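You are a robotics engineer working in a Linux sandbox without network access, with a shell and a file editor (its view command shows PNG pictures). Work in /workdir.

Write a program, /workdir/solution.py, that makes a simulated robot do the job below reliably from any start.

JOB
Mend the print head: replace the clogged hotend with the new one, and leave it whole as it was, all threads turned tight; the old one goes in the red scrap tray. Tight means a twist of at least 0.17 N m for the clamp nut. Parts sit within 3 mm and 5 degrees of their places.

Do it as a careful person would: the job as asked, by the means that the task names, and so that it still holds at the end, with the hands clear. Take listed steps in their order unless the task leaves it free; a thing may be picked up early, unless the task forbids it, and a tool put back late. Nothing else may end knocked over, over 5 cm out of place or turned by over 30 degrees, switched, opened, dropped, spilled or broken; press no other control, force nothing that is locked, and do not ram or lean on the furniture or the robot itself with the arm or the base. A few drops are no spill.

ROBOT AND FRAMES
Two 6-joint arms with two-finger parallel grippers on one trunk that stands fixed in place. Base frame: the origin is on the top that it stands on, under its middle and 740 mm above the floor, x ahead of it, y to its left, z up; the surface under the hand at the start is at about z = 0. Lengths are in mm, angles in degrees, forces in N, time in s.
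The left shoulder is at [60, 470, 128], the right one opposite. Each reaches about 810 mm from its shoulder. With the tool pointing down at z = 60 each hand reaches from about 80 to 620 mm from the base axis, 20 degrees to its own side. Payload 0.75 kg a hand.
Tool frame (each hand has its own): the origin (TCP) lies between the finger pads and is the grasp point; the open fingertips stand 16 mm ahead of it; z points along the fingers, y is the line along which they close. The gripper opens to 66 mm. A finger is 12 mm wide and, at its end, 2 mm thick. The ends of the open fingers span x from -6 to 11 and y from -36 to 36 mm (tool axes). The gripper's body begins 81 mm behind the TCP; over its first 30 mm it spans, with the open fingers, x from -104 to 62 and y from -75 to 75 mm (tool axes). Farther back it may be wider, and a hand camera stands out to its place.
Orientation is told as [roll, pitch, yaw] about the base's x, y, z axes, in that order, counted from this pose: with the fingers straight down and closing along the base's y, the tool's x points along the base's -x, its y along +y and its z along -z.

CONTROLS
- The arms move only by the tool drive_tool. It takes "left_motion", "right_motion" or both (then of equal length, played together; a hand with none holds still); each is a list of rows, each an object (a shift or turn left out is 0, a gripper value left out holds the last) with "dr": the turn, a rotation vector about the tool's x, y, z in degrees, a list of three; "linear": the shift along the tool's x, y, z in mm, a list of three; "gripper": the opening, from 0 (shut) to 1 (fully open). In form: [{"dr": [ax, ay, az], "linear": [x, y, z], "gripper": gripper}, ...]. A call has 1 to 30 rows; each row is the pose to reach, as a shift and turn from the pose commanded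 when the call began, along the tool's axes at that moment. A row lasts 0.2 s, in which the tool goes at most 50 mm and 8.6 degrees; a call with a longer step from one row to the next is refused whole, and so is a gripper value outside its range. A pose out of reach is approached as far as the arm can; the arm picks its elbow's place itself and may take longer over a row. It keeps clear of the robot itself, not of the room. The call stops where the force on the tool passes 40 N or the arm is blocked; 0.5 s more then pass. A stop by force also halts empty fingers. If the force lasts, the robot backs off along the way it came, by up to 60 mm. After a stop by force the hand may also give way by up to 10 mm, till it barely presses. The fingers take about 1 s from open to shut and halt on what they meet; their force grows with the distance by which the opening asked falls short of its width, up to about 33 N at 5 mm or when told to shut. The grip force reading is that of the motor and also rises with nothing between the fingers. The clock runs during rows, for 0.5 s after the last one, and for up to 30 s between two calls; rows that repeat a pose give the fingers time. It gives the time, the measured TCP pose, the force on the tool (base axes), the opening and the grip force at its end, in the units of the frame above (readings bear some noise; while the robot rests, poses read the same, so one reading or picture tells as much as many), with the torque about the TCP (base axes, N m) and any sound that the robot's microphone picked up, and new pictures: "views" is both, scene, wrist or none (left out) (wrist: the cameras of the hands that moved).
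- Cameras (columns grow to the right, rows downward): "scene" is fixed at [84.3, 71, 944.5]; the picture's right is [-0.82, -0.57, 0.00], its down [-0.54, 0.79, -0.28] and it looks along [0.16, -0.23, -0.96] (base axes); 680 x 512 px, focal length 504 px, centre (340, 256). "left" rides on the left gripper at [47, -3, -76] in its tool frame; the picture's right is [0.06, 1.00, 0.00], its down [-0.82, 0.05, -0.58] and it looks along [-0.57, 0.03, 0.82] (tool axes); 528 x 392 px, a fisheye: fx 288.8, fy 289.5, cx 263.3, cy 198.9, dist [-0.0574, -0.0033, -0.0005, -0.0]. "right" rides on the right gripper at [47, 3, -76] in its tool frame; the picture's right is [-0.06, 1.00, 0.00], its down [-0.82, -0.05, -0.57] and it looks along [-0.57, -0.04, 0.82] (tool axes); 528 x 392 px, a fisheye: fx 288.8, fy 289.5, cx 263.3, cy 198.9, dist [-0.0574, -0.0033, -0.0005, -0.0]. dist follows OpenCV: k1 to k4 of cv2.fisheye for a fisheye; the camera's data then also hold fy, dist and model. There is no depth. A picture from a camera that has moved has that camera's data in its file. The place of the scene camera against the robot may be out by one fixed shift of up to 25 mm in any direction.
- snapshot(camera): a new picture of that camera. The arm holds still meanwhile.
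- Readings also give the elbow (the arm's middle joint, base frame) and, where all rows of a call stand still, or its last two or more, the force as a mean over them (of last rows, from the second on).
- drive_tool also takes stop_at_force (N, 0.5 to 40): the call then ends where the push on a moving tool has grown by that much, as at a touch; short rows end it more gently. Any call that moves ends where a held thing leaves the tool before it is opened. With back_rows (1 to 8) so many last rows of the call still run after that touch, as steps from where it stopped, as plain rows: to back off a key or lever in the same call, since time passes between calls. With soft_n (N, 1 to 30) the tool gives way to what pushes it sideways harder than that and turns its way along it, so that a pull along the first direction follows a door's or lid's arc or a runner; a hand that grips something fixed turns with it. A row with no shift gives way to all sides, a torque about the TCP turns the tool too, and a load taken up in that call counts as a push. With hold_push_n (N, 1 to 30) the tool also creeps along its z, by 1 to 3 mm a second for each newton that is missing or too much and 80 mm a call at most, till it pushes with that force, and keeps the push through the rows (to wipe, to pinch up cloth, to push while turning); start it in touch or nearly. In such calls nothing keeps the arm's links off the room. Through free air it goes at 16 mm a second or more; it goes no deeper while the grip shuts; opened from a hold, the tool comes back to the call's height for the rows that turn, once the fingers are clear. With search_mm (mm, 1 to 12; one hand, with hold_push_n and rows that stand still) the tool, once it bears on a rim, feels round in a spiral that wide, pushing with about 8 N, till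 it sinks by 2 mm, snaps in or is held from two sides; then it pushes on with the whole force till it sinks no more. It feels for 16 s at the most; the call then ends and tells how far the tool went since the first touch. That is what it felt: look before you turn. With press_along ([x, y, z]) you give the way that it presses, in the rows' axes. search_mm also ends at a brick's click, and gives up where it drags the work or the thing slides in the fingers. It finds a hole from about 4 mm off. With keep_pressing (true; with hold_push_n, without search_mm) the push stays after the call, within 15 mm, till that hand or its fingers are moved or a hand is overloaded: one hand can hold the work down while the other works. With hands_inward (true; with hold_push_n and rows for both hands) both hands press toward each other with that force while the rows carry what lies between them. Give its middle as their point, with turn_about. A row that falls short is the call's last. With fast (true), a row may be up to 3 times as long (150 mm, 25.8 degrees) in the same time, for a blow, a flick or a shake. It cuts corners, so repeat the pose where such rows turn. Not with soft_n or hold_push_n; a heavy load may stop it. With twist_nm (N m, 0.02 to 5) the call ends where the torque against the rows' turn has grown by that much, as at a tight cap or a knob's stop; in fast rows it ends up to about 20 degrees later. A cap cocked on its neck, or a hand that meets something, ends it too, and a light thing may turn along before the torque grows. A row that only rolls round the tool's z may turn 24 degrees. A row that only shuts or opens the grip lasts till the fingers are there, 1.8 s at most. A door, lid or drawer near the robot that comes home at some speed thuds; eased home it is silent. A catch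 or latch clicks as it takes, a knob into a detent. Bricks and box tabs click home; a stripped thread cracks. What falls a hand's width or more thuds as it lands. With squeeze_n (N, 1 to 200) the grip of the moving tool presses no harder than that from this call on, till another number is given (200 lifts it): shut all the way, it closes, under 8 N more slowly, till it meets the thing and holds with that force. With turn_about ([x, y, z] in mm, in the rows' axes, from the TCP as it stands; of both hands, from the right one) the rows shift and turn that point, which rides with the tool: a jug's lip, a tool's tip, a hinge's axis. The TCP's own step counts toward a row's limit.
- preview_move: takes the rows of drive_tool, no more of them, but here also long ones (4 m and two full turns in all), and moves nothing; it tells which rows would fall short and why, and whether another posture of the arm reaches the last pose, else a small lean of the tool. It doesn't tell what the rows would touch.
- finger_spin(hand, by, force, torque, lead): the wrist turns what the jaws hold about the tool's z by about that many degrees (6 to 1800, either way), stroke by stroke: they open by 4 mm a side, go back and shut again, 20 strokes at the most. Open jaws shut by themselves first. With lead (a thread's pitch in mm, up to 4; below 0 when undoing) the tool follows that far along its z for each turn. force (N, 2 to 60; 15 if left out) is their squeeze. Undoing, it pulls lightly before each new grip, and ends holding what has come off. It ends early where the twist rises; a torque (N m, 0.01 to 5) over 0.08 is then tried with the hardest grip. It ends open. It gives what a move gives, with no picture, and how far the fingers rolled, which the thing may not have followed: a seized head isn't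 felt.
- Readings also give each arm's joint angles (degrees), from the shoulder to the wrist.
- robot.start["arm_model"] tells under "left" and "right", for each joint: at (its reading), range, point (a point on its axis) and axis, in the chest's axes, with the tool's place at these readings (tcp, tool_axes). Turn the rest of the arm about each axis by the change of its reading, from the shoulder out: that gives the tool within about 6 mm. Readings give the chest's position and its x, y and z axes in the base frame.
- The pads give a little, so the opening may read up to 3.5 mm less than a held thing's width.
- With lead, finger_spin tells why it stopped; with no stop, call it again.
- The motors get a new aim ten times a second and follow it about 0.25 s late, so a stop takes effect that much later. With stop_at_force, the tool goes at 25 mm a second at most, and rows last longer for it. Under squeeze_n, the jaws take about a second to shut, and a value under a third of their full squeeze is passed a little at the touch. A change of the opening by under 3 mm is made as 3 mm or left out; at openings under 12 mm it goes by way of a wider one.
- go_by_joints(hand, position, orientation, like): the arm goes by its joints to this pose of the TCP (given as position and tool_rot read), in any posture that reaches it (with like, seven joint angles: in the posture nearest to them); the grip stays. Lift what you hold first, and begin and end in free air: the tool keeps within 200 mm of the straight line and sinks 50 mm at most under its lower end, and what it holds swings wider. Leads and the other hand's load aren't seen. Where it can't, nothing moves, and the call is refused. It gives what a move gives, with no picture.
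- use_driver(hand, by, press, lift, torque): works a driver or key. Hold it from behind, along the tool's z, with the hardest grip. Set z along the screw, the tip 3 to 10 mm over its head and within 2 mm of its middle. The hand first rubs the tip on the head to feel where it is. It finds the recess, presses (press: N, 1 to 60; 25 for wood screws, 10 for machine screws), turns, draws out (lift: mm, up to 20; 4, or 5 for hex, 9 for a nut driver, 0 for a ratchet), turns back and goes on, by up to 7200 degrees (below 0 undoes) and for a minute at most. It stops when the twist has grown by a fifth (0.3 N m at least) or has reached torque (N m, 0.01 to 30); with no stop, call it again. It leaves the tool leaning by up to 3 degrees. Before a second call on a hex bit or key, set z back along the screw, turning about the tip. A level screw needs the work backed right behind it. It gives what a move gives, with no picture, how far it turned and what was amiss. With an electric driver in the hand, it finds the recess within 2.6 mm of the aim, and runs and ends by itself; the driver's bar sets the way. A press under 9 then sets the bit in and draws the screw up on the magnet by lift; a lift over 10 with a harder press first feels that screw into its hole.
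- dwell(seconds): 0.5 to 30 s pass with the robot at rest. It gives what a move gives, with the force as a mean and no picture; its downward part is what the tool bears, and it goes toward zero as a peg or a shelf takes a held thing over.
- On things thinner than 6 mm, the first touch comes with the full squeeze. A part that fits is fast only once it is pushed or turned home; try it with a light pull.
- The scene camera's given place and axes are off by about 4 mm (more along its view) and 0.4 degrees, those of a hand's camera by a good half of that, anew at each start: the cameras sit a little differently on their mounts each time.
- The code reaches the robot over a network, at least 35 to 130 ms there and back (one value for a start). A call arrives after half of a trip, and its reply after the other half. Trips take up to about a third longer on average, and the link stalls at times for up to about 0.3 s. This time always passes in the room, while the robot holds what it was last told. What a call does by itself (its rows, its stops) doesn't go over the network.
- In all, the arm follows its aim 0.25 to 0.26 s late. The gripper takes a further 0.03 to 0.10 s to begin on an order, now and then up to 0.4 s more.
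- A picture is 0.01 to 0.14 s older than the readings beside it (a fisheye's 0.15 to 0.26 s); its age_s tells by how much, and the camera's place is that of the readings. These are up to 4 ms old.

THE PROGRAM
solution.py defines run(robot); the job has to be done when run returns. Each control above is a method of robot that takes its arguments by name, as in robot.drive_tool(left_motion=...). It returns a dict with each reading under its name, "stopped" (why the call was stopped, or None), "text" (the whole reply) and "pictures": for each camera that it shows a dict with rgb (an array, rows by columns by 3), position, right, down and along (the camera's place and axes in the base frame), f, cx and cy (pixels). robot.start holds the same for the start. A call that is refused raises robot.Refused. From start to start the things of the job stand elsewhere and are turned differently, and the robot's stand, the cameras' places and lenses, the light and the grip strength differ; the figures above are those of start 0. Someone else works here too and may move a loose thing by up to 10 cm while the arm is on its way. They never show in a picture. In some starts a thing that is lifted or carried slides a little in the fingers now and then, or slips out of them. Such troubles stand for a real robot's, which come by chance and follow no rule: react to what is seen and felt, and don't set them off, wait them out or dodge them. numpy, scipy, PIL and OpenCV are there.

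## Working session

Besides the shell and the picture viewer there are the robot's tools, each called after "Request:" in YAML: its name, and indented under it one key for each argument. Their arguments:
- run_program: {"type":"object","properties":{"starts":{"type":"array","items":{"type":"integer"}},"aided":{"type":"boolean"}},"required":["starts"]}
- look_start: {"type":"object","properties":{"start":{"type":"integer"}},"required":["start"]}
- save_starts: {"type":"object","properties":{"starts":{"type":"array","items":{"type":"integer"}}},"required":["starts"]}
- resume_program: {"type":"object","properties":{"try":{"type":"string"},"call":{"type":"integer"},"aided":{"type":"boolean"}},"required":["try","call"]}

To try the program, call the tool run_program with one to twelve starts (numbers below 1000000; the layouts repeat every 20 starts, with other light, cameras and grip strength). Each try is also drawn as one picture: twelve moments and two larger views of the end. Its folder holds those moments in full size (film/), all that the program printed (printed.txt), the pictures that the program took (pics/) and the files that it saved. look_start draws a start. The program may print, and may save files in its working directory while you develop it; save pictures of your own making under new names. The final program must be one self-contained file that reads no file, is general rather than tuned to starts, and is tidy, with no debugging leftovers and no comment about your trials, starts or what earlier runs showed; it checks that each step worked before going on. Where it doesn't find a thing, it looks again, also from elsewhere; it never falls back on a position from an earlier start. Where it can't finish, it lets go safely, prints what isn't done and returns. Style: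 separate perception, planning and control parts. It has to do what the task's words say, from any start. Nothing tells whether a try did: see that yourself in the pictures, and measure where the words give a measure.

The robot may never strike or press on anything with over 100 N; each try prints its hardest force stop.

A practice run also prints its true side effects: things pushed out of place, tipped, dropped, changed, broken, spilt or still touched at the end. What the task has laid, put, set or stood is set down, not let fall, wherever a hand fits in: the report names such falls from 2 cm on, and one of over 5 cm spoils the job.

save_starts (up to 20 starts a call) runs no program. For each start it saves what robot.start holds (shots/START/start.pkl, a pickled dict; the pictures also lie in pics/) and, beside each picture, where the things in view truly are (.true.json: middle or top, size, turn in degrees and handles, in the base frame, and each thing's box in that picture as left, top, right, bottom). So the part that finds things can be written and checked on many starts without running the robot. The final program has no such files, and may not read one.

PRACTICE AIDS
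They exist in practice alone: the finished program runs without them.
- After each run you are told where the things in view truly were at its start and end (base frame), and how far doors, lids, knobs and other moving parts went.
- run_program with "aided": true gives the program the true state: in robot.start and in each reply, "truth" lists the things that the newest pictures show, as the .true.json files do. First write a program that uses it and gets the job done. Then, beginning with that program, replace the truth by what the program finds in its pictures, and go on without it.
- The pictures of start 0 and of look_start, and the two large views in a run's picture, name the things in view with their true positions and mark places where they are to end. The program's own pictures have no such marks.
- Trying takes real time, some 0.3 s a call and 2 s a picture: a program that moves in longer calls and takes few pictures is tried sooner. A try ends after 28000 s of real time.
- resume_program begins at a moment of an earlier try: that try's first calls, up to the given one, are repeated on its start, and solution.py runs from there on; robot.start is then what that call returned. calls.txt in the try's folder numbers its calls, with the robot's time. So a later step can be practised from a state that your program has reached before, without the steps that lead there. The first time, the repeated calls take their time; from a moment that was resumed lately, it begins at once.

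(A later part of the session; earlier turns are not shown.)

```bash
cd /workdir && cat src/h_job.py
```

```text
# =============================================================================
# Control: finding, taking and putting things
# =============================================================================


class Handling:
    """Both hands at the bench."""

    def __init__(self, robot):
        self.robot, self.bench = robot, Bench()
        self.right, self.left = Hand(robot, "right", self.bench), Hand(robot, "left", self.bench)
        self.hands = {"right": self.right, "left": self.left}
        self.models = {side: hand.model for side, hand in self.hands.items()}
        self.move = self.kit_pose = None

    def survey(self):
        """With the hands out of the way, find the kit and the loose things in the scene camera's picture."""
        self.left.rest()
        self.right.rest()
        picture = self.robot.snapshot(camera="scene")["pictures"]["scene"]
        view = View(picture, colour_balance(picture["rgb"]))
        kit = sighting(view, self.bench.kit_as_built(), self.kit_pose, KIT.slack, [])
        if not kit:
            raise Setback("the repair kit is not in the scene camera's picture")
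        self.kit_pose = kit.pose
        for model in self.models.values():
            model.place_kit(shift(*kit.pose[:2, 3]) @ turn(z=heading(kit.pose[:3, 0])))
        view.pose = inverse(kit.pose) @ view.pose
        keep_scene(picture, view)  #DEV
        for part in LOOSE_THINGS:
            if part is TRAY or self.bench.whereabouts(part) == "bench" or part not in (*self.bench.poses, *self.bench.lost):
                if part.sight > view.pose[2, 3]:
                    self.spot(view, part)

    def spot(self, view, part, slack=None):
        """Look for the part where it was and, in doubt, in the whole view; tell whether it was seen."""
        others = self.bench.things(part) + [(ROBOT_STAND, inverse(self.right.model.frame))]
        guess = self.bench.poses.get(part)
        fit = sighting(view, part, guess, slack or part.slack, others, doubted=part in self.bench.lost)
        if fit:
            self.bench.poses[part] = fit.pose if guess is None else nearest_twin(part, fit.pose, guess)
            dbg("  spot", part.name, fit.merit, fit.support, to_vector(self.bench.poses[part]))  #DEV
            keep_fit(part, fit)  #DEV
        else: dbg("  NOT SPOTTED", part.name)  #DEV
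        return bool(fit)

    def confirm(self, hand, part):
        """See from the hand how the part lies; forget its place if it is not there."""
        expected = self.bench.whereabouts(part)
        if not self.spot(hand.look(), part):
            self.bench.lose(part, self.bench.poses[part])
        if self.bench.whereabouts(part) != expected:
            raise Setback(f"the {part.name} is not where it was expected")

    def use(self, side):
        """Make the other hand give way, and bring this one to the kit."""
        hand, other = (self.right, self.left) if side == "right" else (self.left, self.right)
        if not self.bench.helping_hand:
            other.rest()
        if hand.resting:
            hand.arrive()
        return hand

    def find(self, part):
        """Where the part's place is not known, look for it with each hand's camera, from where it was last outward."""
        last = self.bench.lost.get(part, np.eye(4))[:2, 3]
        places = [last - (10, 0), last + (-50, 25), last + (20, -25), *product((-200, -100, 0, 80), range(-300, 301, 150))]
        for hand, place in product(self.hands.values(), sorted(places, key=lambda place: norm(place - last))):
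            if part in self.bench.poses:
                return
            goal = shift(*place, 90 if norm(place) < 130 else 75) @ FINGERS_DOWN
            if place[1] * hand.outward > -160 and hand.model.reaches(goal):
                self.use(hand.side)
                with suppress(Setback):
                    hand.travel(goal)
                self.spot(hand.look(), part)
        if part not in self.bench.poses:
            raise Setback(f"the {part.name} is nowhere to be seen")

    def reach(self, part, plan):
        """Bring open fingers round the part, planning the move anew from each closer look; give the hand."""
        move = plan(self.models, self.bench, part)
        for _ in range(5):
            if not move:
                self.bench.lose(part, self.bench.poses[part])
                raise Setback(f"no hand can get at the {part.name}")
            hand = self.use(move.side)
            dbg("reach", part.name, move.side, to_vector(move.pose @ move.grip @ FINGERS_DOWN), "to", to_vector(move.target @ move.grip @ FINGERS_DOWN))  #DEV
            hand.set_fingers(66)
            hand.travel(viewpoint(move.pose @ move.grip))
            self.confirm(hand, part)
            earlier, move = move, plan(self.models, self.bench, part)
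            if move and move.side == earlier.side and gap(move.pose, earlier.pose)[0] < 20:
                break
        else:
            raise Setback(f"the {part.name} does not stay where it is seen")
        hand.set_fingers(opening_for(part, move.grip))
        hand.travel(move.pose @ move.grip @ shift(z=-26))
        self.spot(hand.look(), part, (1.5, 1.5, 1.5, 2, 2, 2))
        pose = nearest_twin(part, self.bench.poses[part], move.pose)
        if gap(pose, move.pose)[0] > 8:
            raise Setback(f"the {part.name} has moved")
        hand.settle(pose @ move.grip @ shift(z=-24), across=1.2, height=3, angle=1.5)
        hand.go(pose @ move.grip @ shift(z=-1), step=8)
        hand.settle(pose @ move.grip, across=0.6, height=1.0, tries=6)
        self.move = replace(move, pose=pose)
        return hand

    def grasp(self, part, plan):
        hand = self.reach(part, plan)
        hand.close_on(part, self.move.pose)
        return hand

    def set_down(self, hand, target):
        """Set what the hand holds down on the target below it, let go, and see where it lies."""
        hand.go(shift(z=6) @ target @ hand.grip, step=10)
        hand.settle(shift(z=5) @ target @ hand.grip, across=2, height=1.5, tries=4)
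        hand.lower(target @ hand.grip, beyond=12)
        self.release(hand)

    def release(self, hand):
        hand.check_hold()
        part = hand.held
        hand.let_go()
        hand.withdraw()
        self.confirm(hand, part)

    def park(self, hand, first):
        """Stand what the hand holds on the first spot, or on the next one that is seen to be free."""
        part, stance = hand.held, turn(*turn_of(first))
        taken = []
        for spot in [first] + free_spots(self.right.model, self.bench, part, stance, first[:2, 3]):
            if any(gap(spot, other)[0] < 45 for other in taken):
                continue
            if room_for_hand(hand.model, self.bench, part, shift(z=1.5) @ spot, hand.grip) < 8:
                continue
            hand.travel(shift(z=35) @ spot @ hand.grip @ shift(x=25))
            view = hand.look_at_load()
            if is_bare(view, part, spot, self.bench.things(KIT) + [(part.shape, hand.load_pose)]):
                hand.travel(shift(z=25) @ spot @ hand.grip)
                return self.set_down(hand, spot)
            dbg("  spot taken", spot[:3, 3])  #DEV
            taken.append(spot)
        raise Setback(f"there is no free spot for the {part.name}")

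    def clear_hands(self):
        """Put down whatever the hands still hold, and take them out of the way."""
        for hand in self.hands.values():
            with suppress(Setback):
                hand.check_hold()
                if hand.held and not is_mounted(hand.held, hand.load_pose):
                    self.park(hand, self.move.pose if self.move.target is hand.held.seat else self.move.target)
            with suppress(Setback):
                hand.check_hold()
                if hand.held:
                    hand.lower(hand.pose, beyond=hand.pose[2, 3])
            with suppress(Setback):
                if hand.held:
                    hand.let_go()
                hand.rest()


# =============================================================================
# Control: the repair
# =============================================================================

WRIST_STROKE = 165.0                                # degrees to either side
STROKE_RISE = THREAD_PITCH * WRIST_STROKE / 180
NUT_PAD = (0.0, 0.0, 12.0)
TIGHT, TIGHT_AIM = 0.20, 0.27                       # N m; the job asks for 0.17 at least
MOST_SETBACKS, MOST_TASKS = 15, 40


class Repair(Handling):
    """Does the tasks that are left one by one; after a setback it surveys the bench anew."""

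    def carry_out(self):
        actions = {"take off": self.take_off, "scrap": self.scrap, "fit": self.fit}
        setbacks, surveyed = 0, False
        for _ in range(MOST_TASKS):
            try:
                if not surveyed or not tasks_left(self.bench):
                    self.survey()
                    surveyed = True
                for part in LOOSE_THINGS:
                    self.find(part)
                if not tasks_left(self.bench):
                    break
                action, part = tasks_left(self.bench)[0]
                save_state(self, _); dbg("== TASK", action, part.name)  #DEV
                actions[action](part)
            except Setback as setback:
                print(f"Setback: {setback}.")
                dbg("SETBACK", setback)  #DEV
                setbacks, surveyed = setbacks + 1, False
                self.clear_hands()
                if setbacks >= MOST_SETBACKS:
                    break
        self.clear_hands()

    def take_off(self, part):
        mounted = is_mounted(part, self.bench.poses[part])
        self.bench.fastened.discard(part)
        if mounted and part is SHROUD:
            self.pull_shroud()
        elif mounted and part is NUT:
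            self.unscrew_nut()
        else:
            self.grasp(part, plan_removal)
        hand = self.hands[self.move.side]
        hand.lift(max(part.entry + 8, 15))
        self.park(hand, self.move.target)

    def pull_shroud(self):
        """Pull the shroud off its pegs, while the shut left fingers press on the motor from the side."""
        left, right, tip = self.use("left"), self.right, (3.7, 0, 16)
        press = shift(*MOTOR_TOP) @ turn(z=45) @ turn(y=48) @ turn(z=-45) @ FINGERS_DOWN @ inverse(shift(*tip))
        aside, near = shift(20, 60, 70) @ press, shift(8, 8, 30) @ press
        left.go(aside)
        left.set_fingers(0)
        try:
            self.bench.helping_hand = [(GRIPPER_BODY, press), (fingers(0), press)]
            left.go(near)
            left.look()
            left.go(shift(z=12) @ press, step=10)
            left.look()
            left.settle(shift(z=9) @ press, tip, across=1, height=1.5, tries=5)
            if abs(left.lower(press, 8, tip)) > 5:
                raise Setback("the left fingers did not come down on the motor")
            for force in (9, 18, 26):
                left.push(left.pose, force, tip)
            self.grasp(SHROUD, plan_unmounting)
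            start = right.pose
            for force in range(4, 35, 3):
                right.push(start, -force)
                if right.height_over(start) > SHROUD.entry - 2:
                    break
            else:
                right.relax()
                raise Setback("the fan shroud does not come off")
            right.go(shift(z=16) @ start, free=False)
        finally:
            self.bench.helping_hand = []
            left.relax()
            left.go(near, aside, step=15)
            left.rest()

    def grip_nut(self, wrist):
        """With the open fingers round the nut, wind the wrist to this angle and grip; give the nut's level."""
        hand = self.right
        hand.roll(wrist)
        self.spot(hand.look(), NUT, (0.3, 0.3, 1.5, 1, 1, 10))
        if not is_mounted(NUT, self.bench.poses[NUT]):
            raise Setback("the clamp nut is not on its stud")
        nut = at_level(NUT.seat, self.bench.poses[NUT][2, 3]) @ turn(z=heading(-hand.pose[:3, 0]))
        hand.settle(nut @ NUT.grips[0], NUT_PAD, across=0.5, tries=6)
        hand.close_on(NUT, nut)
        return nut[2, 3]

    def unscrew_nut(self):
        hand, levels = self.reach(NUT, plan_unmounting), np.zeros(0)
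        for _ in range(12):
            levels = np.append(levels[-2:], self.grip_nut(WRIST_STROKE)) + STROKE_RISE
            if len(levels) == 1:
                hand.push(hand.pose, 10, NUT_PAD)
                hand.roll(WRIST_STROKE - 50, step=6)
                hand.relax()
            hand.roll(-WRIST_STROKE, STROKE_RISE)
            if np.median(levels) > THREAD_END + 0.3:
                on_stud = hand.pose
                hand.go(shift(z=4.5) @ on_stud, step=2, free=False)
                hand.look_at_load()
                dbg("nut level", hand.load_pose[2, 3], hand.height_over(on_stud), hand.force)  #DEV
                if hand.load_pose[2, 3] > THREAD_END + 1.7:
                    return
                hand.lower(on_stud, 1, NUT_PAD)
            hand.let_go()
        raise Setback("the clamp nut does not come off")

    def scrap(self, part):
        hand = self.fetch(part, plan_scrapping)
        hand.travel(shift(z=50) @ tray_spot(self.bench) @ hand.grip @ shift(x=40))
        if not self.spot(hand.look_at_load(), TRAY):
            raise Setback("the scrap tray is not where it was seen")
        hand.travel(shift(z=30) @ tray_spot(self.bench) @ hand.grip)
        self.set_down(hand, tray_spot(self.bench))

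    def fetch(self, part, plan):
        """Lift the part in a grip that suits the plan; where there is none, lay the part handier first."""
        def plan_or_relay(*state):
            return plan(*state) or plan_relaying(*state)

        for _ in range(5):
            hand = self.grasp(part, plan_or_relay)
            hand.lift(25)
            if not self.move.interim:
                return hand
            self.park(hand, self.move.target)
        raise Setback(f"the {part.name} does not come to lie handily")

    def fit(self, part):
        if part is NUT:
            return self.fit_nut()
        hand = self.fetch(part, plan_fitting)
        hand.sounds.clear()
        self.insert(part, 3.5 if part is SHROUD else 1.5)
        if part is SHROUD:
            self.press_home(part)
        self.release(hand)
        dbg("FITTED", part.name, difference(self.bench.poses[part], seat_for(part, self.bench.poses[part])))  #DEV

    def insert(self, part, depth):
        """Lower the part in the right hand toward its seat, till it is less than depth above it."""
        hand = self.right
        hand.travel(shift(z=part.entry + 6) @ seat_for(part, hand.load_pose if part is NUT else part.seat) @ hand.grip)
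        for offset in ((0, 0), (0, 0), (0.8, 0), (-0.8, 0), (0, 0.8), (0, -0.8)):
            for height, across in ((4, 1.0), (2.5, 0.4)):
                if not hand.look_at_load().sees_kit:
                    raise Setback("the print head is not made out")
                if not suits_seat(hand.model, self.bench, part, hand.grip):
                    raise Setback(f"the {part.name} has slid too far in the fingers")
                goal, middle = shift(*offset) @ seat_for(part, hand.load_pose) @ hand.grip, inverse(hand.grip)[:3, 3]
                hand.settle(shift(z=part.entry + height) @ goal, middle, across, height=1.2)
            hand.lower(goal, 4, middle)
            hand.look_at_load()
            dbg("inserted", part.name, hand.height_over(goal), difference(hand.load_pose, seat_for(part, hand.load_pose)))  #DEV
            if (hand.height_over(goal) + hand.load_pose[2, 3] - part.seat[2, 3]) / 2 < depth:
                return
            hand.lift(part.entry + 4 - hand.height_over(goal))
        raise Setback(f"the {part.name} does not go into its place")

    def press_home(self, part):
        """Press harder and harder till the part is heard to snap in."""
        hand = self.right
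        for force in range(8, 38, 4):
            hand.push(seat_for(part, hand.load_pose) @ hand.grip, force, inverse(hand.grip)[:3, 3])
            if any("snap" in sound or "click" in sound for sound in hand.sounds):
                return self.bench.fastened.add(part)
        raise Setback(f"the {part.name} does not snap in")

    def fit_nut(self):
        """Start the nut on its stud, unless it is there already, and turn it down till it is tight."""
        hand = self.right
        if is_mounted(NUT, self.bench.poses[NUT]):
            self.reach(NUT, plan_fitting)
            self.grip_nut(-WRIST_STROKE)
        else:
            self.fetch(NUT, plan_fitting)
            hand.travel(shift(z=20) @ NUT.seat @ hand.grip)
            hand.roll(-WRIST_STROKE + 3, step=8)
            self.insert(NUT, NUT.entry - 0.5)
        for _ in range(12):
            hand.push(hand.pose, 5, NUT_PAD)
            hand.roll(WRIST_STROKE, -STROKE_RISE, step=8, twist_nm=0.1)
            dbg("   stroke", hand.joints[5], hand.torque, hand.force)  #DEV
            if hand.joints[5] < WRIST_STROKE - 30:
                hand.push(hand.pose, 10, NUT_PAD)
                if hand.twist(hand.joints[5] + 30, TIGHT_AIM) > TIGHT:
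                    break
            hand.let_go()
            self.grip_nut(-WRIST_STROKE)
        else:
            self.release(hand)
            return self.take_off(NUT)
        self.bench.fastened.add(NUT)
        self.release(hand)
        if not self.bench.is_home(NUT):
            self.take_off(NUT)


def run(robot):
    trace("start", start=robot.start)  #DEV
    repair = Repair(robot)
    repair.carry_out()
    left = [f"{action} the {part.name}" for action, part in tasks_left(repair.bench)]
    print("Not done: " + ", ".join(left) + "." if left else "The print head is mended.")
```

```bash
cd /workdir && cat src/g_control.py
```

```text
# =============================================================================
# Control: one soft arm
# =============================================================================

PLAY = np.array([0.1, 0.18, 0.3, 0.15, 0.2, 0.05])       # degrees by which friction holds each joint back
PLAY_BY_REACH = np.array([0, 1.25e-3, 0, 0, 0, 0])       # and more for each mm that the arm reaches out
STIFFNESS = np.array([1.1, 5.0, 4.0, 0.65, 1.6, 0.12])   # N m for each degree that a joint trails
WRIST_FRICTION = 0.04                                    # N m that the wrist reads when it turns freely
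DRAWN_IN = np.array([0, -12, 12, 0, 0, 0])               # degrees that bring a stretched arm up and back
FINGERTIPS = (3.0, 0.0, 13.0)


class Arm:
    """Moves one hand to true poses in the work frame.

    Each joint trails its command by a sag, which is learnt on the way (lag), and by its friction,
    which turns with the direction of travel (PLAY). Both are added to the commands.
    """

    def __init__(self, robot, side):
        self.robot, self.side = robot, side
        self.model = ArmModel(robot.start, side)
        self.chain = self.model.chain
        self.sounds = []
        self._read(robot.start)
        self.command, self.lag = self.joints.copy(), np.zeros(6)

    def _read(self, reply):
        self.reply = reply  #DEV
        told = shift(*reply[self.side + "_position"])
        told[:3, :3] = Rotation.from_euler("xyz", reply[self.side + "_tool_rot"], degrees=True).as_matrix()
        coarse = np.array(reply[self.side + "_joint angles"])[JOINTS]
        fine = self.chain.joints(told @ FINGERS_DOWN, coarse)
        self.joints = coarse if fine is None else fine
        self.opening = reply[self.side + "_gripper_width"]
        self.force = np.array(reply[self.side + "_contact_force"])
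        self.torque = np.array(reply[self.side + "_wrist_torque"])
        if reply.get("heard"):
            self.sounds.append(reply["heard"])

    @property
    def pose(self):
        return self.model.pose(self.joints)

    def height_over(self, pose):
        return carry(self.pose, FINGERTIPS)[2] - carry(pose, FINGERTIPS)[2]

    def drive(self, commands, opening=None, free=True, **options):
        """Play joint commands as rows, or till a twist stops them; free says that the hand should touch nothing."""
        rows = [self.command]
        for command in commands:
            distance, angle = gap(self.chain.pose(rows[-1]), self.chain.pose(command))
            count = int(max(distance / 45, angle / (23 if options.get("fast") else 8.2))) + 1
            rows += list(np.linspace(rows[-1], command, count + 1)[1:])
        size = 7 if options.get("fast") else 20
        for first in range(1, len(rows), size):
            batch = rows[first:first + size]
            origin = inverse(self.chain.pose(self.command))
            steps = [to_vector(origin @ self.chain.pose(command)).tolist() for command in batch]
            motion = [{"linear": step[:3], "dr": step[3:]} for step in steps]
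            if opening is not None:
                motion[0]["gripper"] = float(np.clip(opening / 66, 0, 1))
            reply = self.robot.drive_tool(**{self.side + "_motion": motion}, **options)
            self._read(reply)
            trace("drive", side=self.side, cmd=batch[-1], q=self.joints, pose=self.pose, reply=reply)  #DEV
            if reply.get("heard") or reply["stopped"]: dbg("!!", reply["time"], reply.get("heard"), reply["stopped"])  #DEV
            if any("out of reach" in key for key in reply):
                self.command = self.joints + self.lag
                raise Setback(f"the {self.side} arm fell short")
            if reply["stopped"]:
                self.command = self.joints.copy()
                if "twist_nm" in options and norm(self.force) < 30:
                    return
                raise Setback(f"the {self.side} arm was stopped: {reply['stopped']}")
            self.command = batch[-1]
            if free and self.force[2] > 10:
                self.relax()
                raise Setback(f"the {self.side} hand met something")

    def follow(self, path, free=True):
        """Drive through these joint angles, and learn the lag from where the joints end."""
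        play = PLAY + PLAY_BY_REACH * norm(self.chain.pose(self.joints)[:2, 3] - self.chain.points[0, :2])
        before, drag, commands = self.joints, 0.0, []
        for joints, change in zip(path, np.diff([before, *path], axis=0)):
            slowness = np.clip(1.4 - 0.6 * np.abs(change), 0, 1)
            drag = np.where(change == 0, drag, play * slowness * np.clip(change / 0.03, -1, 1))
            commands.append(joints + self.lag + drag)
        self.drive(commands, free=free)
        if free or abs(self.force[2]) < 3:
            lead = self.command - self.joints
            self.lag = self.lag + np.where(np.abs(self.joints - before) > 0.12, 0.5 * (path[-1] - self.joints), 0)
            self.lag = np.clip(self.lag, lead - 1.2 * play, lead + 1.2 * play) if free else self.lag

    def _joints_for(self, pose):
        joints = self.model.joints(pose, self.joints)
        if joints is None:
            raise Setback(f"a pose is out of the {self.side} arm's reach")
        return joints

    def go(self, *poses, step=30.0, free=True):
        """Move straight from pose to pose, by step mm a row."""
        path = [self.joints]
        for pose in poses:
            line = self.model.line(path[-1], pose, step)
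            if line is None:
                raise Setback(f"a pose is out of the {self.side} arm's reach")
            path += line + line[-1:]
        self.follow(path[1:], free)

    def _nudge(self, pose, point, across, height, angle, free=True):
        """One short step that brings the point toward its place in the pose, with as few joints as will do."""
        change, main = self._joints_for(pose) - self.joints, [0, 1, 4]
        if gap(pose, self.pose)[1] < angle and np.abs(change[2:4]).max() < angle:
            rates = np.array([carry(self.model.pose(self.joints + 0.1 * axis), point) - carry(self.pose, point)
                              for axis in np.eye(6)[main]]) / 0.1
            fine = np.linalg.solve(rates.T, carry(pose, point) - carry(self.pose, point))
            change = np.zeros(6)
            change[main] = np.where(np.abs(fine) * norm(rates) > 0.6 * np.array([across, height, across]), fine, 0)
        else:
            change[np.abs(change) < [0.05, 0.08, 0.15, 0.15, 0.15, 0.2]] = 0
        self.follow([self.joints + (0.8 if free else 1.0) * change], free)

    def settle(self, pose, point=FINGERTIPS, across=0.4, height=0.7, angle=0.8, tries=10):
        """Nudge the joints till this point of the tool is where the pose has it."""
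        for _ in range(tries):
            miss = difference(pose @ shift(*point), self.pose @ shift(*point))
            if norm(miss[:2]) < across and abs(miss[2]) < height and norm(miss[3:]) < angle:
                break
            self._nudge(pose, point, across, height, angle)
        dbg("   settle", _, difference(pose @ shift(*point), self.pose @ shift(*point)))  #DEV

    def lower(self, pose, beyond, point=FINGERTIPS):
        """Go straight down toward the pose, and at most so far beyond it, till something bears the hand."""
        aim, unloaded = self.height_over(pose), max(self.force[2], 0.0)
        while aim > -beyond and self.height_over(pose) - aim < 5 and self.force[2] < unloaded + 4.5:
            aim = max(min(aim - 1.5, self.height_over(pose) - 2.5), -beyond)
            self._nudge(shift(z=aim) @ pose, point, across=0.6, height=0.0, angle=1.5, free=False)
            dbg("   lower", aim, difference(self.pose @ shift(*point), pose @ shift(*point)), self.force)  #DEV
        return self.height_over(pose)

    def push(self, pose, force, point=FINGERTIPS):
        """Keep over this pose, at the present height, and bear down with this force; below zero it pulls up."""
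        joints = self._joints_for(shift(z=self.height_over(pose)) @ pose)
        tool, rates, _ = self.chain.solve(joints)
        load = np.array([0.0, 0.0, -force])
        torques = (np.degrees(rates[:3].T @ load) + rates[3:].T @ np.cross(tool[:3, :3] @ point, load)) / 1000
        command = joints + self.lag + torques / STIFFNESS
        self.drive([(self.command + command) / 2, command], free=False)
        dbg("   push", force, difference(self.pose @ shift(*point), pose @ shift(*point)), self.force)  #DEV

    def relax(self):
        """Stop bearing on anything, without moving."""
        self.drive([self.joints + self.lag] * 2, free=False)

    def set_fingers(self, opening):
        self.drive([self.command] * 2, opening, free=False)

    def roll(self, wrist, rise=0.0, step=22.0, **options):
        """Turn the wrist alone to this angle, by step degrees a row, while the hand rises."""
        end = self.chain.joints(shift(z=rise) @ self.chain.pose(self.command), self.command)
        end[5] = wrist
        count = int(abs(wrist - self.command[5]) / step) + 1
        self.drive([*np.linspace(self.command, end, count + 1)[1:], end], free=False, fast=step > 8, **options)

    def twist(self, wrist, torque):
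        """Turn the wrist on in short steps, at most to this angle, till it meets this torque; give the most it met."""
        readings = [0.0]
        while self.command[5] < wrist and np.mean(readings[-2:]) < torque:
            self.roll(self.command[5] + 2, step=8)
            readings.append(self.torque[2] - WRIST_FRICTION)
        dbg("   twist", self.command[5], self.joints[5], np.array(readings), self.force)  #DEV
        return np.convolve(readings, [0.5, 0.5]).max()


class Hand(Arm):
    """An arm with its camera and what it holds."""

    def __init__(self, robot, side, bench):
        super().__init__(robot, side)
        self.bench, self.outward = bench, 1 if side == "left" else -1
        picture = self._picture()
        self.balance = colour_balance(picture["rgb"])
        self.mount = inverse(self.chain.pose(self.joints)) @ View(picture).told
        self.calibrated = self.resting = False
        self.held = self.grip = None

    @property
    def load_pose(self):
        return self.pose @ inverse(self.grip)

    def _picture(self):
        reply = self.robot.snapshot(camera=self.side)
        self.shot = reply  #DEV
        return reply["pictures"][self.side]

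    def travel(self, goal):
        """Go to the goal over whatever stands in the way."""
        points = hand_points(round(self.opening))
        if self.held:
            points = np.vstack([points, carry(inverse(self.grip), self.held.shape.skin)])
        route = plan_route(self.model, self.bench, self.joints, goal, points)
        self.resting = False
        self.go(*route)

    def rest(self):
        """Go up, and aside to where the arm hides nothing."""
        if not self.resting:
            shoulder = self.chain.points[0]
            goal = inverse(self.model.frame) @ shift(shoulder[0] + 200, shoulder[1], 230) @ FINGERS_DOWN
            if self.model.joints(at_level(self.pose, 105), self.joints) is None:
                self.follow(list(np.linspace(self.joints, self.joints + DRAWN_IN, 4)[1:]), free=False)
            self.go(at_level(self.pose, max(self.pose[2, 3], 105)), goal, step=45)
            self.resting = True

    def arrive(self):
        """Come from the rest to the kit, and learn from the pictures how camera and hand truly stand."""
        self.travel(shift(-20, 50 * self.outward, 130) @ FINGERS_DOWN)
        self.look()
        for x, y in () if self.calibrated else ((15, 105), (50, 180), (20, 240)):
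            self.go(shift(x, y * self.outward, 105) @ FINGERS_DOWN)
            views = {}
            for opening in (44, 66):
                self.set_fingers(opening)
                picture = self._picture()
                self.balance = colour_balance(picture["rgb"])
                views[self.opening] = View(picture, self.balance)
            mount = fit_mount(views, self.mount)
            if mount is not None:
                self.mount, self.calibrated = mount, True
                break
        self.set_fingers(66)
        for y, z in ((35, 110), (70, 150), (20, 150)):
            self.go(shift(-25, y * self.outward, z) @ FINGERS_DOWN)
            if self.look().sees_kit and self.calibrated:
                return
        raise Setback(f"the {self.side} camera does not make out the kit and its fingers")

    def look(self):
        """A view from the hand; where it shows the print head, the hand's pose is set right by it."""
        view = View(self._picture(), self.balance)
        view.pose = self.pose @ self.mount
        view.mask_out(fingers(round(self.opening)), self.pose)
        others = self.bench.things(KIT)
        if self.held:
            others.append((self.held.shape, self.load_pose))
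        fit = share_in_view(view, CARRIAGE, np.eye(4)) > 0.2 and fit_kit(view, self.pose, others)
        view.sees_kit = bool(fit)
        if fit:
            self.model.correct(self.joints, fit)
            view.pose = self.pose @ self.mount
            dbg("  look", self.side, len(PICS), "t", self.reply["time"], fit.merit, fit.support, fit.state)  #DEV
        else: dbg("  look", self.side, len(PICS), "t", self.reply["time"], "no kit")  #DEV
        keep_view(self, view)  #DEV
        return view

    def look_at_load(self):
        """Look, and see how the held part sits in the fingers."""
        view = self.look()
        self.check_hold()
        guess, pivot = self.load_pose, self.pose @ shift(*FINGERTIPS)
        roll, spin = 8 if self.held in (OLD, NEW) else 0.7, 10 if self.held is NUT else 0.7
        fit, slid = (fit_near(view, self.held, guess, slack, self.bench.things(), pivot)
                     for slack in ((2, 0.3, 2, roll, 5, spin), (5, 1, 5, 10, 15, 12)))
        if slid and (not fit or slid.merit > 1.12 * fit.merit):
            dbg("  SLID", fit and fit.merit, slid.merit, slid.state)  #DEV
            fit = slid
        if not fit:
            raise Setback(f"the {self.held.name} is not made out between the fingers")
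        self.grip = inverse(fit.pose) @ self.pose
        dbg("  load", fit.merit, fit.support, fit.state)  #DEV
        keep_fit(self.held, fit)  #DEV
        return view

    def close_on(self, part, pose):
        """Grip the part, which has this pose."""
        grip = inverse(pose) @ self.pose
        self.set_fingers(0 if part is NUT else width_in(part, grip) - 9)
        dbg("  closed", part.name, self.opening, width_in(part, grip))  #DEV
        if abs(self.opening + 1 - width_in(part, grip)) > 4:
            self.set_fingers(opening_for(part, grip))
            raise Setback(f"the fingers missed the {part.name}")
        self.held, self.grip, self.gripped = part, grip, self.opening
        self.bench.take(part)

    def check_hold(self):
        if self.held and self.opening < self.gripped - 4:
            self.bench.lose(self.held, self.load_pose)
            part, self.held = self.held, None
            raise Setback(f"the {part.name} slipped out of the fingers")

    def lift(self, height):
        """Raise the held part straight up, and see how it is held."""
        start = self.pose
        for rise in np.arange(6, height, 8):
            self.go(shift(z=rise) @ start, step=4, free=False)
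            dbg("   lift", rise, difference(self.pose, start), self.force)  #DEV
            if self.force[2] < -12:
                raise Setback(f"the {self.held.name} does not come free")
        self.go(shift(z=height) @ start, step=8)
        self.look_at_load()

    def let_go(self):
        self.relax()
        self.set_fingers(opening_for(self.held, self.grip))
        self.bench.poses[self.held], self.held = self.load_pose, None

    def withdraw(self):
        """Draw the open fingers back from what they held, to where the camera sees it."""
        back = self.pose @ shift(z=-18)
        self.go(back, step=10)
        self.travel(viewpoint(back @ shift(z=18)))
```

```bash
cd /workdir && cat src/e_finding.py
```

```text
# =============================================================================
# Perception: finding the things
# =============================================================================

BENCH_X, BENCH_Y = (-320.0, 150.0), (-400.0, 400.0)
HEAD_X, HEAD_Y = (-55.0, 65.0), (-38.0, 38.0)
BACKGROUNDS = ("wood", "mat", "grey")
CONVINCING, SURE = 0.18, 0.27   # the merit that a fit needs where the thing is expected, and elsewhere
BEYOND_DOUBT = 0.45


def colour_balance(rgb):
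    """Gains for red, green and blue that make the greys in a picture grey, and then the wood like wood."""
    colours = rgb[::2, ::2].reshape(-1, 3).astype(float)
    colours = colours[(colours.min(1) > 20) & (colours.max(1) > 50) & (colours.max(1) < 250)]
    gains = np.ones(3)
    for colour, spread in (((100, 100, 100), 0.3), ((149, 124, 87), 0.2)):
        ratios = colours * gains / np.array(colour)
        ratios = ratios / ratios[:, 1:2]
        alike = ratios[norm(np.log(ratios)) < spread]
        if len(alike) > 1000:
            gains = gains / np.median(alike, 0)
    return gains


def coloured(view, material):
    """Which pixels show this material rather than the bench."""
    rgb = cv2.GaussianBlur(view.rgb, (0, 0), 0.8)
    like, *rivals = (likeness(rgb, MATERIAL_NAMES.index(name)) for name in (material, *BACKGROUNDS))
    return (like > 0.4) & (like >= np.max(rivals, 0)) & view.clear


def patches(view, part, others):
    """Pixels of each patch that has the part's colour and about its size, and belongs to nothing known."""
    mask = binary_opening(coloured(view, part.colours[0]), np.ones((3, 3)))
    pixels = np.argwhere(mask)[:, ::-1]
    expected = view.cast(pixels, others)[1]
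    keep = view.shows(pixels) & ((expected == ANYTHING) | (likeness(view.rgb[mask], expected) < 0.4))
    if not keep.any():
        return []
    mask[mask] = keep
    points = view.at_height(pixels[keep], 20)
    distances = norm(points - view.pose[:3, 3])
    possible = (distances < part.sight) & ((part.name == KIT.name) | within(points, BENCH_X, BENCH_Y))
    bridge = 1 + int((6 if part.grips else 30) * view.focal[0] / view.pose[2, 3])
    labels = cv2.connectedComponents(cv2.dilate(mask.astype(np.uint8), np.ones((bridge, bridge), np.uint8)))[1][mask]
    oddness = np.abs(np.log(np.bincount(labels, (distances / view.focal[0]) ** 2) / part.patch + 1e-9))
    found = [pixels[keep][labels == label] for label in np.argsort(oddness)
             if oddness[label] < 1.6 and possible[labels == label].mean() > 0.6]
    return [patch[::len(patch) // 150 + 1] for patch in found[:8]]


def rendering(view, shape, pose, others):
    """Sample pixels that should show the shape, and the material of each."""
    corners = np.clip(view.pixels(carry(pose, shape.points[::3])), 0, view.clear.shape[::-1])
    count = 90 if PLANK in shape.solids else 28
    pixels = np.stack(np.meshgrid(*np.linspace(corners.min(0), corners.max(0), count).T), -1).reshape(-1, 2)
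    pixels = pixels[view.shows(pixels)]
    distance, material, _ = view.cast(pixels, [(shape, pose)])
    seen = np.isfinite(distance)
    seen[seen] = view.cast(pixels[seen], others)[0] > distance[seen] - 1
    return pixels[seen], material[seen]


def colour_match(view, shape, pose, others):
    """How well the picture has the shape's colours where it should, each material counting alike (0 to 1)."""
    pixels, materials = rendering(view, shape, pose, others)
    if len(pixels) < 20:
        return 0.0
    weights = 1 / (np.bincount(materials)[materials] + 0.1 * len(pixels))
    return np.average(likeness(view.colours(pixels), materials), weights=weights)


def rated_fit(view, shape, guess, slack, others, reaches=(10, 5, 3), **options):
    """A fit, with a merit that rates edges and colours together."""
    fit = Fit([view], shape, guess, slack, others, reaches, **options)
    fit.merit = fit.score * colour_match(view, shape, fit.pose, others)
    return fit


def best(fits, least=0.0):
    """The best of these fits if it has this merit, else None."""
    fits = [fit for fit in fits if fit]
    dbg("      merits", np.array([fit.merit for fit in fits]))  #DEV
    return max((fit for fit in fits if fit.merit > least), key=lambda fit: fit.merit, default=None)


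def fit_near(view, part, guess, slack, others, pivot=None):
    """Fit a part that should be within a few times slack of the guess."""
    pivot = guess if pivot is None else pivot
    nudges = [np.zeros(6)] + [sign * axis * slack for axis in np.eye(6) for sign in (-1, 1)
                              if axis @ slack >= axis @ (3, 3, 3, 8, 8, 8)]
    starts = [pivot @ to_pose(nudge) @ inverse(pivot) @ guess for nudge in nudges]
    fits = (rated_fit(view, part.shape, guess, slack, others, pivot=pivot, start=start) for start in starts)
    return best(fits, CONVINCING * part.clarity)


def laid(part, stance, x, y, yaw=0.0):
    """The part's pose when it lies on the board or the table."""
    level = BOARD_TOP if part.name != KIT.name and within(np.array([x, y]), BOARD_X, BOARD_Y) else 0.0
    return shift(x, y, level - carry(stance, part.shape.corners)[:, 2].min()) @ turn(z=yaw) @ stance


def aimed(view, part, pose, pixel, others):
    """The pose, shifted on the level till the part's colour would be centred on the pixel."""
    middle = carry(pose, part.shape.corners).mean(0)
    pose = shift(*(view.at_height(pixel, middle[2]) - middle)) @ pose
    pixels, materials = rendering(view, part.shape, pose, others)
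    marked = pixels[np.isin(materials, [MATERIAL_NAMES.index(name) for name in part.colours])]
    if not len(marked):
        return pose
    wanted, drawn = view.at_height(np.array([pixel, marked.mean(0)]), middle[2])
    return shift(*(wanted - drawn)) @ pose


def share_in_view(view, shape, pose, others=()):
    """How much of the shape is in the picture and not hidden by other things."""
    points = carry(pose, shape.skin)
    pixels = view.pixels(points)
    return np.mean(view.shows(pixels) & (view.cast(pixels, others)[0] > norm(points - view.pose[:3, 3]) - 8))


def climb(rating, pose, stride):
    """Shift and turn the pose on the level, in shorter and shorter strides, while that raises its rating."""
    top, step = rating(pose), 2 * stride
    while step >= stride / 4:
        tried = [shift(*pose[:3, 3] + (x, y, 0)) @ turn(z=0.6 * yaw) @ turn(*turn_of(pose))
                 for x, y, yaw in step * np.vstack([np.eye(3), -np.eye(3)])]
        values = [rating(other) for other in tried]
        if max(values) > top + 0.005:
            top, pose = max(values), tried[np.argmax(values)]
        else:
            step /= 2
    return pose


def fit_at_patch(view, part, patch, others):
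    """Fit a part that lies on the patch in any stance and heading; on the print head it may lie high and aslant."""
    place, behind = view.at_height(patch.mean(0), 25), view.cast(patch, others)[0]
    rises, slack = (0,), (6, 6, 4, 6, 6, 10) if part.grips else (12, 12, 2 if part is TRAY else 12, 0.6, 0.6, 10)
    if part.grips and within(place, HEAD_X, HEAD_Y):
        rises, slack = (8, 22, 36), (6, 6, 7, 15, 15, 10)

    def promise(pose):
        covered = np.mean(view.cast(patch, [(part.shape, pose)])[0] < behind + 1)
        return covered * colour_match(view, part.shape, pose, others) ** 2

    fits = []
    for stance in part.stances:
        poses = [aimed(view, part, shift(z=rise) @ laid(part, stance, *place[:2], yaw), patch.mean(0), others)
                 for rise, yaw in product(rises, ALL_ROUND)]
        poses = [climb(promise, pose, slack[0]) for pose in sorted(poses, key=promise)[-3 if part.grips else -6:]]
        rough = best((rated_fit(view, part.shape, pose, slack, others) for pose in poses), 0.1)
        if rough and share_in_view(view, part.shape, rough.pose, others) > 0.45:
            fits += [rough, fit_near(view, part, rough.pose, slack, others)]
    return best(fits)


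def search(view, part, others):
    """The best fit of the part at any patch of its colour."""
    fits = []
    for patch in patches(view, part, others):
        fits.append(fit_at_patch(view, part, patch, others))
        if best(fits, BEYOND_DOUBT):
            break
    return best(fits, SURE * part.clarity)


def sighting(view, part, guess, slack, others, doubted=False):
    """The part's fit near the guess; one elsewhere has to be much better to count."""
    near = guess is not None and fit_near(view, part, guess, slack, others)
    if near and near.merit > 0.33 and not doubted:
        return near
    found = search(view, part, others)
    if near and found and gap(near.pose, found.pose)[0] > 45 and found.merit < 1.7 * near.merit:
        return near
    return best([near, found])


def fit_kit(view, tool, others):
    """Fit the kit in a hand's picture, about the tool; search more widely where that comes out poor."""
    fit = rated_fit(view, KIT.shape, np.eye(4), (2, 2, 2, 1, 1, 1), others, (8, 3), pivot=tool)
    if fit.merit > 0.33 and norm(fit.state) < 2.5:
        return fit
    starts = [view.pose @ turn(x, y) @ inverse(view.pose) for x, y in product((0, -4, 4), repeat=2)]
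    fits = (rated_fit(view, KIT.shape, np.eye(4), (8, 8, 8, 4, 4, 4), others, (24, 12, 6, 3), pivot=tool, start=start)
            for start in starts + [fit.pose])
    return best(fits, CONVINCING)


def fit_fingers(view, opening):
    """Fit the fingers in a view whose camera has about its pose on the tool."""
    def fit_from(starts):
        fits = (Fit([view], fingers(opening), np.eye(4), (3, 3, 3, 0.2, 0.2, 0.2), (), (10, 5, 2), view.pose, start)
                for start in starts)
        return max(fits, key=lambda fit: fit.score)

    rough = fit_from(shift(*view.pose[:3, :2] @ step) for step in product(range(-9, 10, 3), repeat=2))
    return fit_from(shift(*step) @ rough.pose for step in [np.zeros(3), *2 * np.eye(3), *-2 * np.eye(3)])


def fit_mount(views, mount):
    """The camera's true pose on the tool, from views of the fingers by their opening; None if these disagree."""
    for view in views.values():
        view.pose = mount
    found = [fit_fingers(view, opening) for opening, view in views.items()]
    for fit in found: dbg("mount", fit.score, fit.state)  #DEV
    states = np.array([fit.state for fit in found])
    if min(fit.score for fit in found) < 0.45 or np.ptp(states, axis=0).max() > 0.8:
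        return None
    return mount @ inverse(to_pose(states.mean(0)))


def is_bare(view, part, pose, others):
    """Whether only wood shows where the part is to stand."""
    footprint = cv2.convexHull(carry(pose, part.shape.corners)[:, :2].astype(np.float32))[:, 0]
    patch = Shape([slab("wood", cv2.boxPoints(cv2.minAreaRect(footprint)), (BOARD_TOP, BOARD_TOP + 1))])
    pixels, materials = rendering(view, patch, np.eye(4), others)
    return len(pixels) < 20 or np.mean(likeness(view.colours(pixels), materials) < 0.15) < 0.15


def nearest_twin(part, pose, like):
    """Of the poses in which the part looks the same, the one turned least from like."""
    return min((pose @ twin for twin in part.twins), key=lambda twin: gap(twin, like)[1])


def seat_for(part, pose):
    """The part's seat, turned as little from this pose as the part allows."""
    return part.seat @ turn(z=heading(pose[:3, 0])) if part is NUT else nearest_twin(part, part.seat, pose)


def is_mounted(part, pose):
    """Whether a part with this pose is in its seat or on the pins that lead there."""
    off = difference(pose, seat_for(part, pose))
    return norm(off[:2]) < 5 and -5 < off[2] < part.entry + 1 and norm(off[3:]) < 20


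class Bench:
    """Where the things are, as far as known; what a hand holds is not listed."""

    def __init__(self):
        self.poses = {KIT: np.eye(4), **{part: part.seat for part in (SHROUD, NUT, CLAMP, OLD)}}
        self.fastened, self.lost = set(), {}
        self.helping_hand = []

    def take(self, part):
        del self.poses[part]
        self.lost.pop(part, None)

    def lose(self, part, last):
        """Forget where the part is, but not where it was last."""
        self.poses.pop(part, None)
        self.lost[part] = last

    def things(self, *but):
        return [(part.shape, pose) for part, pose in self.poses.items() if part not in but]

    def whereabouts(self, part):
        """One of "head", "tray" and "bench", or None where the part's place is not known."""
        if part not in self.poses:
            return None
        middle = carry(self.poses[part], part.shape.corners).mean(0)
        if within(middle, HEAD_X, HEAD_Y):
            return "head"
        if TRAY in self.poses and within(carry(inverse(self.poses[TRAY]), middle), (-45, 45), (-55, 55)):
            return "tray"
        return "bench"

    def is_home(self, part):
        """Whether the part sits in its seat, and is fast there if it can be; a hotend stays free to roll."""
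        off = difference(self.poses[part], seat_for(part, self.poses[part]))
        if part in (NUT, SHROUD):
            return norm(off[:3]) < 2.5 and part in self.fastened
        return norm(off[:3]) < 2.2 and norm(off[4:]) < 4 and abs(off[3]) < (15 if part is NEW else 4)

    def kit_as_built(self):
        """The kit together with the parts that are on the print head."""
        solids = [solid.moved(pose) for part, pose in self.poses.items() for solid in part.shape.solids
                  if part is KIT or self.whereabouts(part) == "head"]
        return replace(KIT, shape=Shape(solids))
```

```bash
cd /workdir && cat src/a_geometry.py; cat dev/t_scene.py; cat dev/lib.py; cat dev/build.sh; cat dev/brief.sh; cat dev/sub.py
```

```text
"""Replace a print head's clogged hotend.

The right hand takes off shroud, nut and clamp, lays the old hotend in the scrap tray, and builds the
head up again round the new one. The left hand holds the carriage down while the shroud is pulled and
fetches what the right cannot reach. Every pose comes from fitting the things' shapes to the pictures.
"""

from contextlib import suppress
from dataclasses import dataclass, replace
from functools import lru_cache
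from itertools import islice, product

import cv2
import numpy as np
from scipy.ndimage import binary_opening, gaussian_filter1d
from scipy.spatial.transform import Rotation

# =============================================================================
# Geometry: poses are 4 x 4 matrices, lengths in mm, angles in degrees
# =============================================================================

FINGERS_DOWN = np.diag([-1.0, 1.0, -1.0, 1.0])


def shift(x=0.0, y=0.0, z=0.0):
    pose = np.eye(4)
    pose[:3, 3] = x, y, z
    return pose


def turn(x=0.0, y=0.0, z=0.0):
    """The pose that turns by this rotation vector."""
    pose = np.eye(4)
    pose[:3, :3] = cv2.Rodrigues(np.radians([x, y, z]).astype(float))[0]
    return pose


def inverse(pose):
    back = np.eye(4)
    back[:3, :3] = pose[:3, :3].T
    back[:3, 3] = -pose[:3, :3].T @ pose[:3, 3]
    return back


def carry(pose, points):
    return np.asarray(points, float) @ pose[:3, :3].T + pose[:3, 3]


def turn_of(pose):
    return Rotation.from_matrix(pose[:3, :3]).as_rotvec(degrees=True)


def to_vector(pose):
    return np.r_[pose[:3, 3], turn_of(pose)]


def to_pose(vector):
    return shift(*vector[:3]) @ turn(*vector[3:])


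def norm(vector):
    return np.linalg.norm(vector, axis=-1)


def unit(vector):
    vector = np.asarray(vector, float)
    return vector / np.maximum(norm(vector), 1e-12)[..., None]


def wrap(angle, period=360.0):
    return (angle + period / 2) % period - period / 2


def heading(vector):
    return np.degrees(np.arctan2(vector[1], vector[0]))


def angle_between(a, b):
    return np.degrees(np.arccos(np.clip(unit(a) @ unit(b), -1, 1)))


def gap(a, b):
    """Distance and angle between two poses."""
    between = to_vector(inverse(a) @ b)
    return norm(between[:3]), norm(between[3:])


def difference(a, b):
    """The shift and turn, along and about the outer axes, that lead from pose b to pose a."""
    return np.r_[a[:3, 3] - b[:3, 3], turn_of(a @ inverse(b))]


def at_level(pose, z):
    return shift(z=z - pose[2, 3]) @ pose


def tilt_of(pose):
    return angle_between(pose[:3, 2], (0, 0, 1))


def within(points, x, y):
    return (points[..., 0] > x[0]) & (points[..., 0] < x[1]) & (points[..., 1] > y[0]) & (points[..., 1] < y[1])
exec(open('/workdir/dev/lib.py').read())
for n in range(20):
    st=pickle.load(open(f'shots/{n}/start.pkl','rb')); p=st['pictures']['scene']
    t=time.time(); bal=colour_balance(p['rgb']); v=View(p,bal); f=search(v,KIT,[]); B=Bench()
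    if not f: print(n,'no kit'); continue
    M={s:ArmModel(st,s) for s in ('right','left')}
    for m in M.values(): m.place_kit(shift(*ORIGIN[n]))
    v.pose=inverse(f.pose)@v.pose; s=f'{n} {bal} kit {f.merit:.2f} {f.pose[:2,3]-ORIGIN[n]} {turn_of(f.pose)}'
    g=search(v,NEW,B.things()); B.poses[NEW]=g.pose; B.poses[TRAY]=shift(-10,-190,9.3); s+=f' new {g.merit:.2f} {g.pose[:3,3].round()} {time.time()-t:.1f}s'; t=time.time()
    for part in (SHROUD,NUT,CLAMP):
        m=plan_parking({'right':M['right']},B,part,part.grips); B.poses[part]=m.target; s+=f' {m.target[:2,3]}'
    B.poses[OLD]=tray_spot(B); s+=f' {time.time()-t:.1f}s'; t=time.time()
    m=plan_fitting(M,B,NEW) or plan_parking(M,B,NEW,NEW.loose_grips)
    s+=f' | {m.side} {to_vector(m.pose@m.grip@FINGERS_DOWN).round()} {to_vector(m.target@m.grip@FINGERS_DOWN).round()}' if m else ' NO MOVE'
    print(s.replace('  ',' ').replace('  ',' '),'%.1fs'%(time.time()-t))
import glob as _g, pickle, sys, time, json
for _f in sorted(_g.glob('/workdir/src/*.py')): exec(compile(open(_f).read(),_f,'exec'))
sys.path.insert(0,'/workdir/dev')
from mont import mont
np.set_printoptions(precision=2,suppress=True,linewidth=220)
def trace(*a,**k): pass
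def dbg(*a): pass
def load(run):
    out=[]
    with open(f'/workdir/runs/{run}/trace.pkl','rb') as f:
        try:
            while True: out.append(pickle.load(f))
        except EOFError: return out
def draw(view,things,s=3,crop=None,gamma=.7,edges=True):
    im=(255*(np.clip(view.rgb[...,::-1],0,255)/255.)**gamma).astype(np.uint8)
    im=cv2.resize(im,None,fx=s,fy=s,interpolation=cv2.INTER_CUBIC)
    for i,(sh,po) in enumerate(things if edges else []):
        e=Edges(view,sh,po,things[:i]+things[i+1:],2)
        if not len(e.index): continue
        m,v=e.pulls(np.zeros(len(e.index)),1.5); v=v/np.maximum(e.weights,1e-6)
        for p,vv in zip(e.pixels,v):
            q=((p+.5)*s-.5).round().astype(int); im[q[1]:q[1]+1+(s>3),q[0]:q[0]+1+(s>3)]=(0,255,0) if vv>.25 else (255,0,255)
    if crop is not None:
        c,h=crop; h=np.broadcast_to(h,2); c=view.pixels(np.array(c,float)); im=cv2.getRectSubPix(im,(int(2*h[0]*s)|1,int(2*h[1]*s)|1),tuple(map(float,(c*s).round())))
    return im[::-1,::-1].copy()
def plot(series,out,cols=3,size=(400,300)):
    ims=[]
    for title,curves in series:
        im=np.full((size[1],size[0],3),255,np.uint8); al=np.vstack([np.c_[x,y] for x,y in curves]); lo,hi=al.min(0),al.max(0)
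        for k,(x,y) in enumerate(curves):
            p=((np.c_[x,y]-lo)/(hi-lo+1e-9)*[size[0]-20,-(size[1]-50)]+[10,size[1]-10]).astype(np.int32); c=[(200,0,0),(0,0,200),(0,150,0),(0,0,0)][k%4]
            cv2.polylines(im,[p],False,c,1,cv2.LINE_AA); [cv2.circle(im,tuple(map(int,q)),2,c,-1) for q in p]
        cv2.putText(im,f'{title} x {lo[0]:.2f}..{hi[0]:.2f} y {lo[1]:.2f}..{hi[1]:.2f}',(5,15),0,.45,(0,0,0),1,cv2.LINE_AA); ims.append(im)
    mont(ims,cols,out)
def views(run,*tags):
    out=[]
    for t in load(run):
        if t['kind']=='pic' and (t['tag'] in tags or not tags):
            v=View(t['pic'],t['bal']); v.pose=t['cam']; v.t=t; v.key=t['tag']
            if t.get('mount') is not None: v.mask_out(fingers(t['w']),v.pose@inverse(t['mount']))
            out.append(v)
    return out
def rect(v,axes,lo,hi,level,s=10,pose=np.eye(4),gamma=.6,grid=5):
    a,b=np.meshgrid(np.arange(lo[0],hi[0],1/s),np.arange(hi[1],lo[1],-1/s)); P=np.full(a.shape+(3,),float(level)); P[...,axes[0]]=a; P[...,axes[1]]=b
    im=v.colours(v.pixels(carry(pose,P))); im=(255*(np.clip(im[...,::-1],0,255)/255.)**gamma).astype(np.uint8).copy()
    for g in range(int(np.ceil(lo[0]/grid)*grid),int(hi[0]),grid):
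        cv2.putText(im,str(g),(int((g-lo[0])*s)-10,12),0,.4,(0,255,255))
        for h in range(int(np.ceil(lo[1]/grid)*grid),int(hi[1]),grid):
            cv2.circle(im,(int((g-lo[0])*s),int((hi[1]-h)*s)),1,(0,255,255),-1); cv2.putText(im,str(h),(0,int((hi[1]-h)*s)+4),0,.4,(0,255,255))
    return im
def fit_camera(view,shape,slack=(8,8,8,4,4,4),reaches=(24,12,6,3),pose=np.eye(4)):
    f=Fit([view],shape,pose,slack,reaches=reaches,pivot=view.pose)
    view.pose=pose@inverse(f.pose)@view.pose
    return f
def moved(solids,pose):
    out=[]
    for s in solids:
        n=len(s.corners)//2; c=carry(pose,s.corners); out.append(Solid(s.material,c[:n],c[n:],smooth=not s.sharp[-1],outlined=s.outlined))
    return out
_t=open('/workdir/dev/fitlib.py').read(); exec(_t[_t.index('def bundle'):])
ORIGIN={n:o for o,ns in {(290,-55):(0,1,2,8,10,11,12,17,18),(240,-105):(3,4,7,14,15,19),(240,-55):(5,),(190,-55):(6,13,16),(240,-5):(9,)}.items() for n in ns}
PARTS={p.name:p for p in (KIT,TRAY,SHROUD,NUT,CLAMP,OLD,NEW)}
import os
def runname(r): return sorted(os.listdir('/workdir/runs'))[-1] if r=='-' else r if '_' in r else [d for d in sorted(os.listdir('/workdir/runs')) if d.endswith('_start'+r)][-1]
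def pics(run):
    T=load(runname(run)); P=[t for t in T if t['kind']=='pic']
    for t in P:
        if t.get('held'): t['parts'][t['held'][0]]=t['held'][1]
        t['before']=dict(t['parts'])
    for t in T:
        if t['kind']=='fit': P[t['n']]['parts'][t['name']]=t['pose']
    return P
def view_of(t):
    v=View(t['pic'],t['bal']); v.pose=t['cam']; v.t=t
    if t.get('mount') is not None: v.tool=v.pose@inverse(t['mount']); v.mask_out(fingers(round(t['w'])),v.tool)
    return v
def things_of(t,*but): return [(PARTS[k].shape,T) for k,T in t['parts'].items() if PARTS[k] not in but]
def rawpic(path):
    p=json.load(open(path+'.json')); p['rgb']=cv2.imread(path+'.png')[...,::-1].copy(); return p
#!/bin/bash
# build.sh [extra.py] : development build;  build.sh final : the tidy program
cd /workdir
if [ "$1" = final ]; then cat src/*.py | grep -v '#DEV' > solution.py
else cat src/*.py dev/debug.py $1 > solution.py; fi
python3 -m py_compile solution.py && wc -l solution.py
#!/bin/bash
# brief.sh : key lines of every start of the latest run
n=$(ls /workdir/runs | tail -1 | cut -d_ -f1); n=${1:-$n}
for d in /workdir/runs/${n}_*; do echo "--- $(basename $d): $(tail -1 $d/printed.txt | cut -c1-150)"; grep -E "${G:-SETBACK|!!.*(passed|left the|block|thud|crack)|FITTED|twist|SLID|taken}" $d/dbg.txt | sed -E 's/ +/ /g; s/\[ /[/g; s/ \]/]/g' | cut -c1-${W:-200}; done
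def sub(f,*pairs):
    s=open('/workdir/src/'+f).read()
    for a,b in zip(pairs[::2],pairs[1::2]):
        assert s.count(a)==1,(f,s.count(a),a)
        s=s.replace(a,b)
    open('/workdir/src/'+f,'w').write(s)
def between(f,a,b,new):
    s=open('/workdir/src/'+f).read(); i=s.index(a); j=s.index(b,i) if b else len(s)
    open('/workdir/src/'+f,'w').write(s[:i]+new+s[j:])
```

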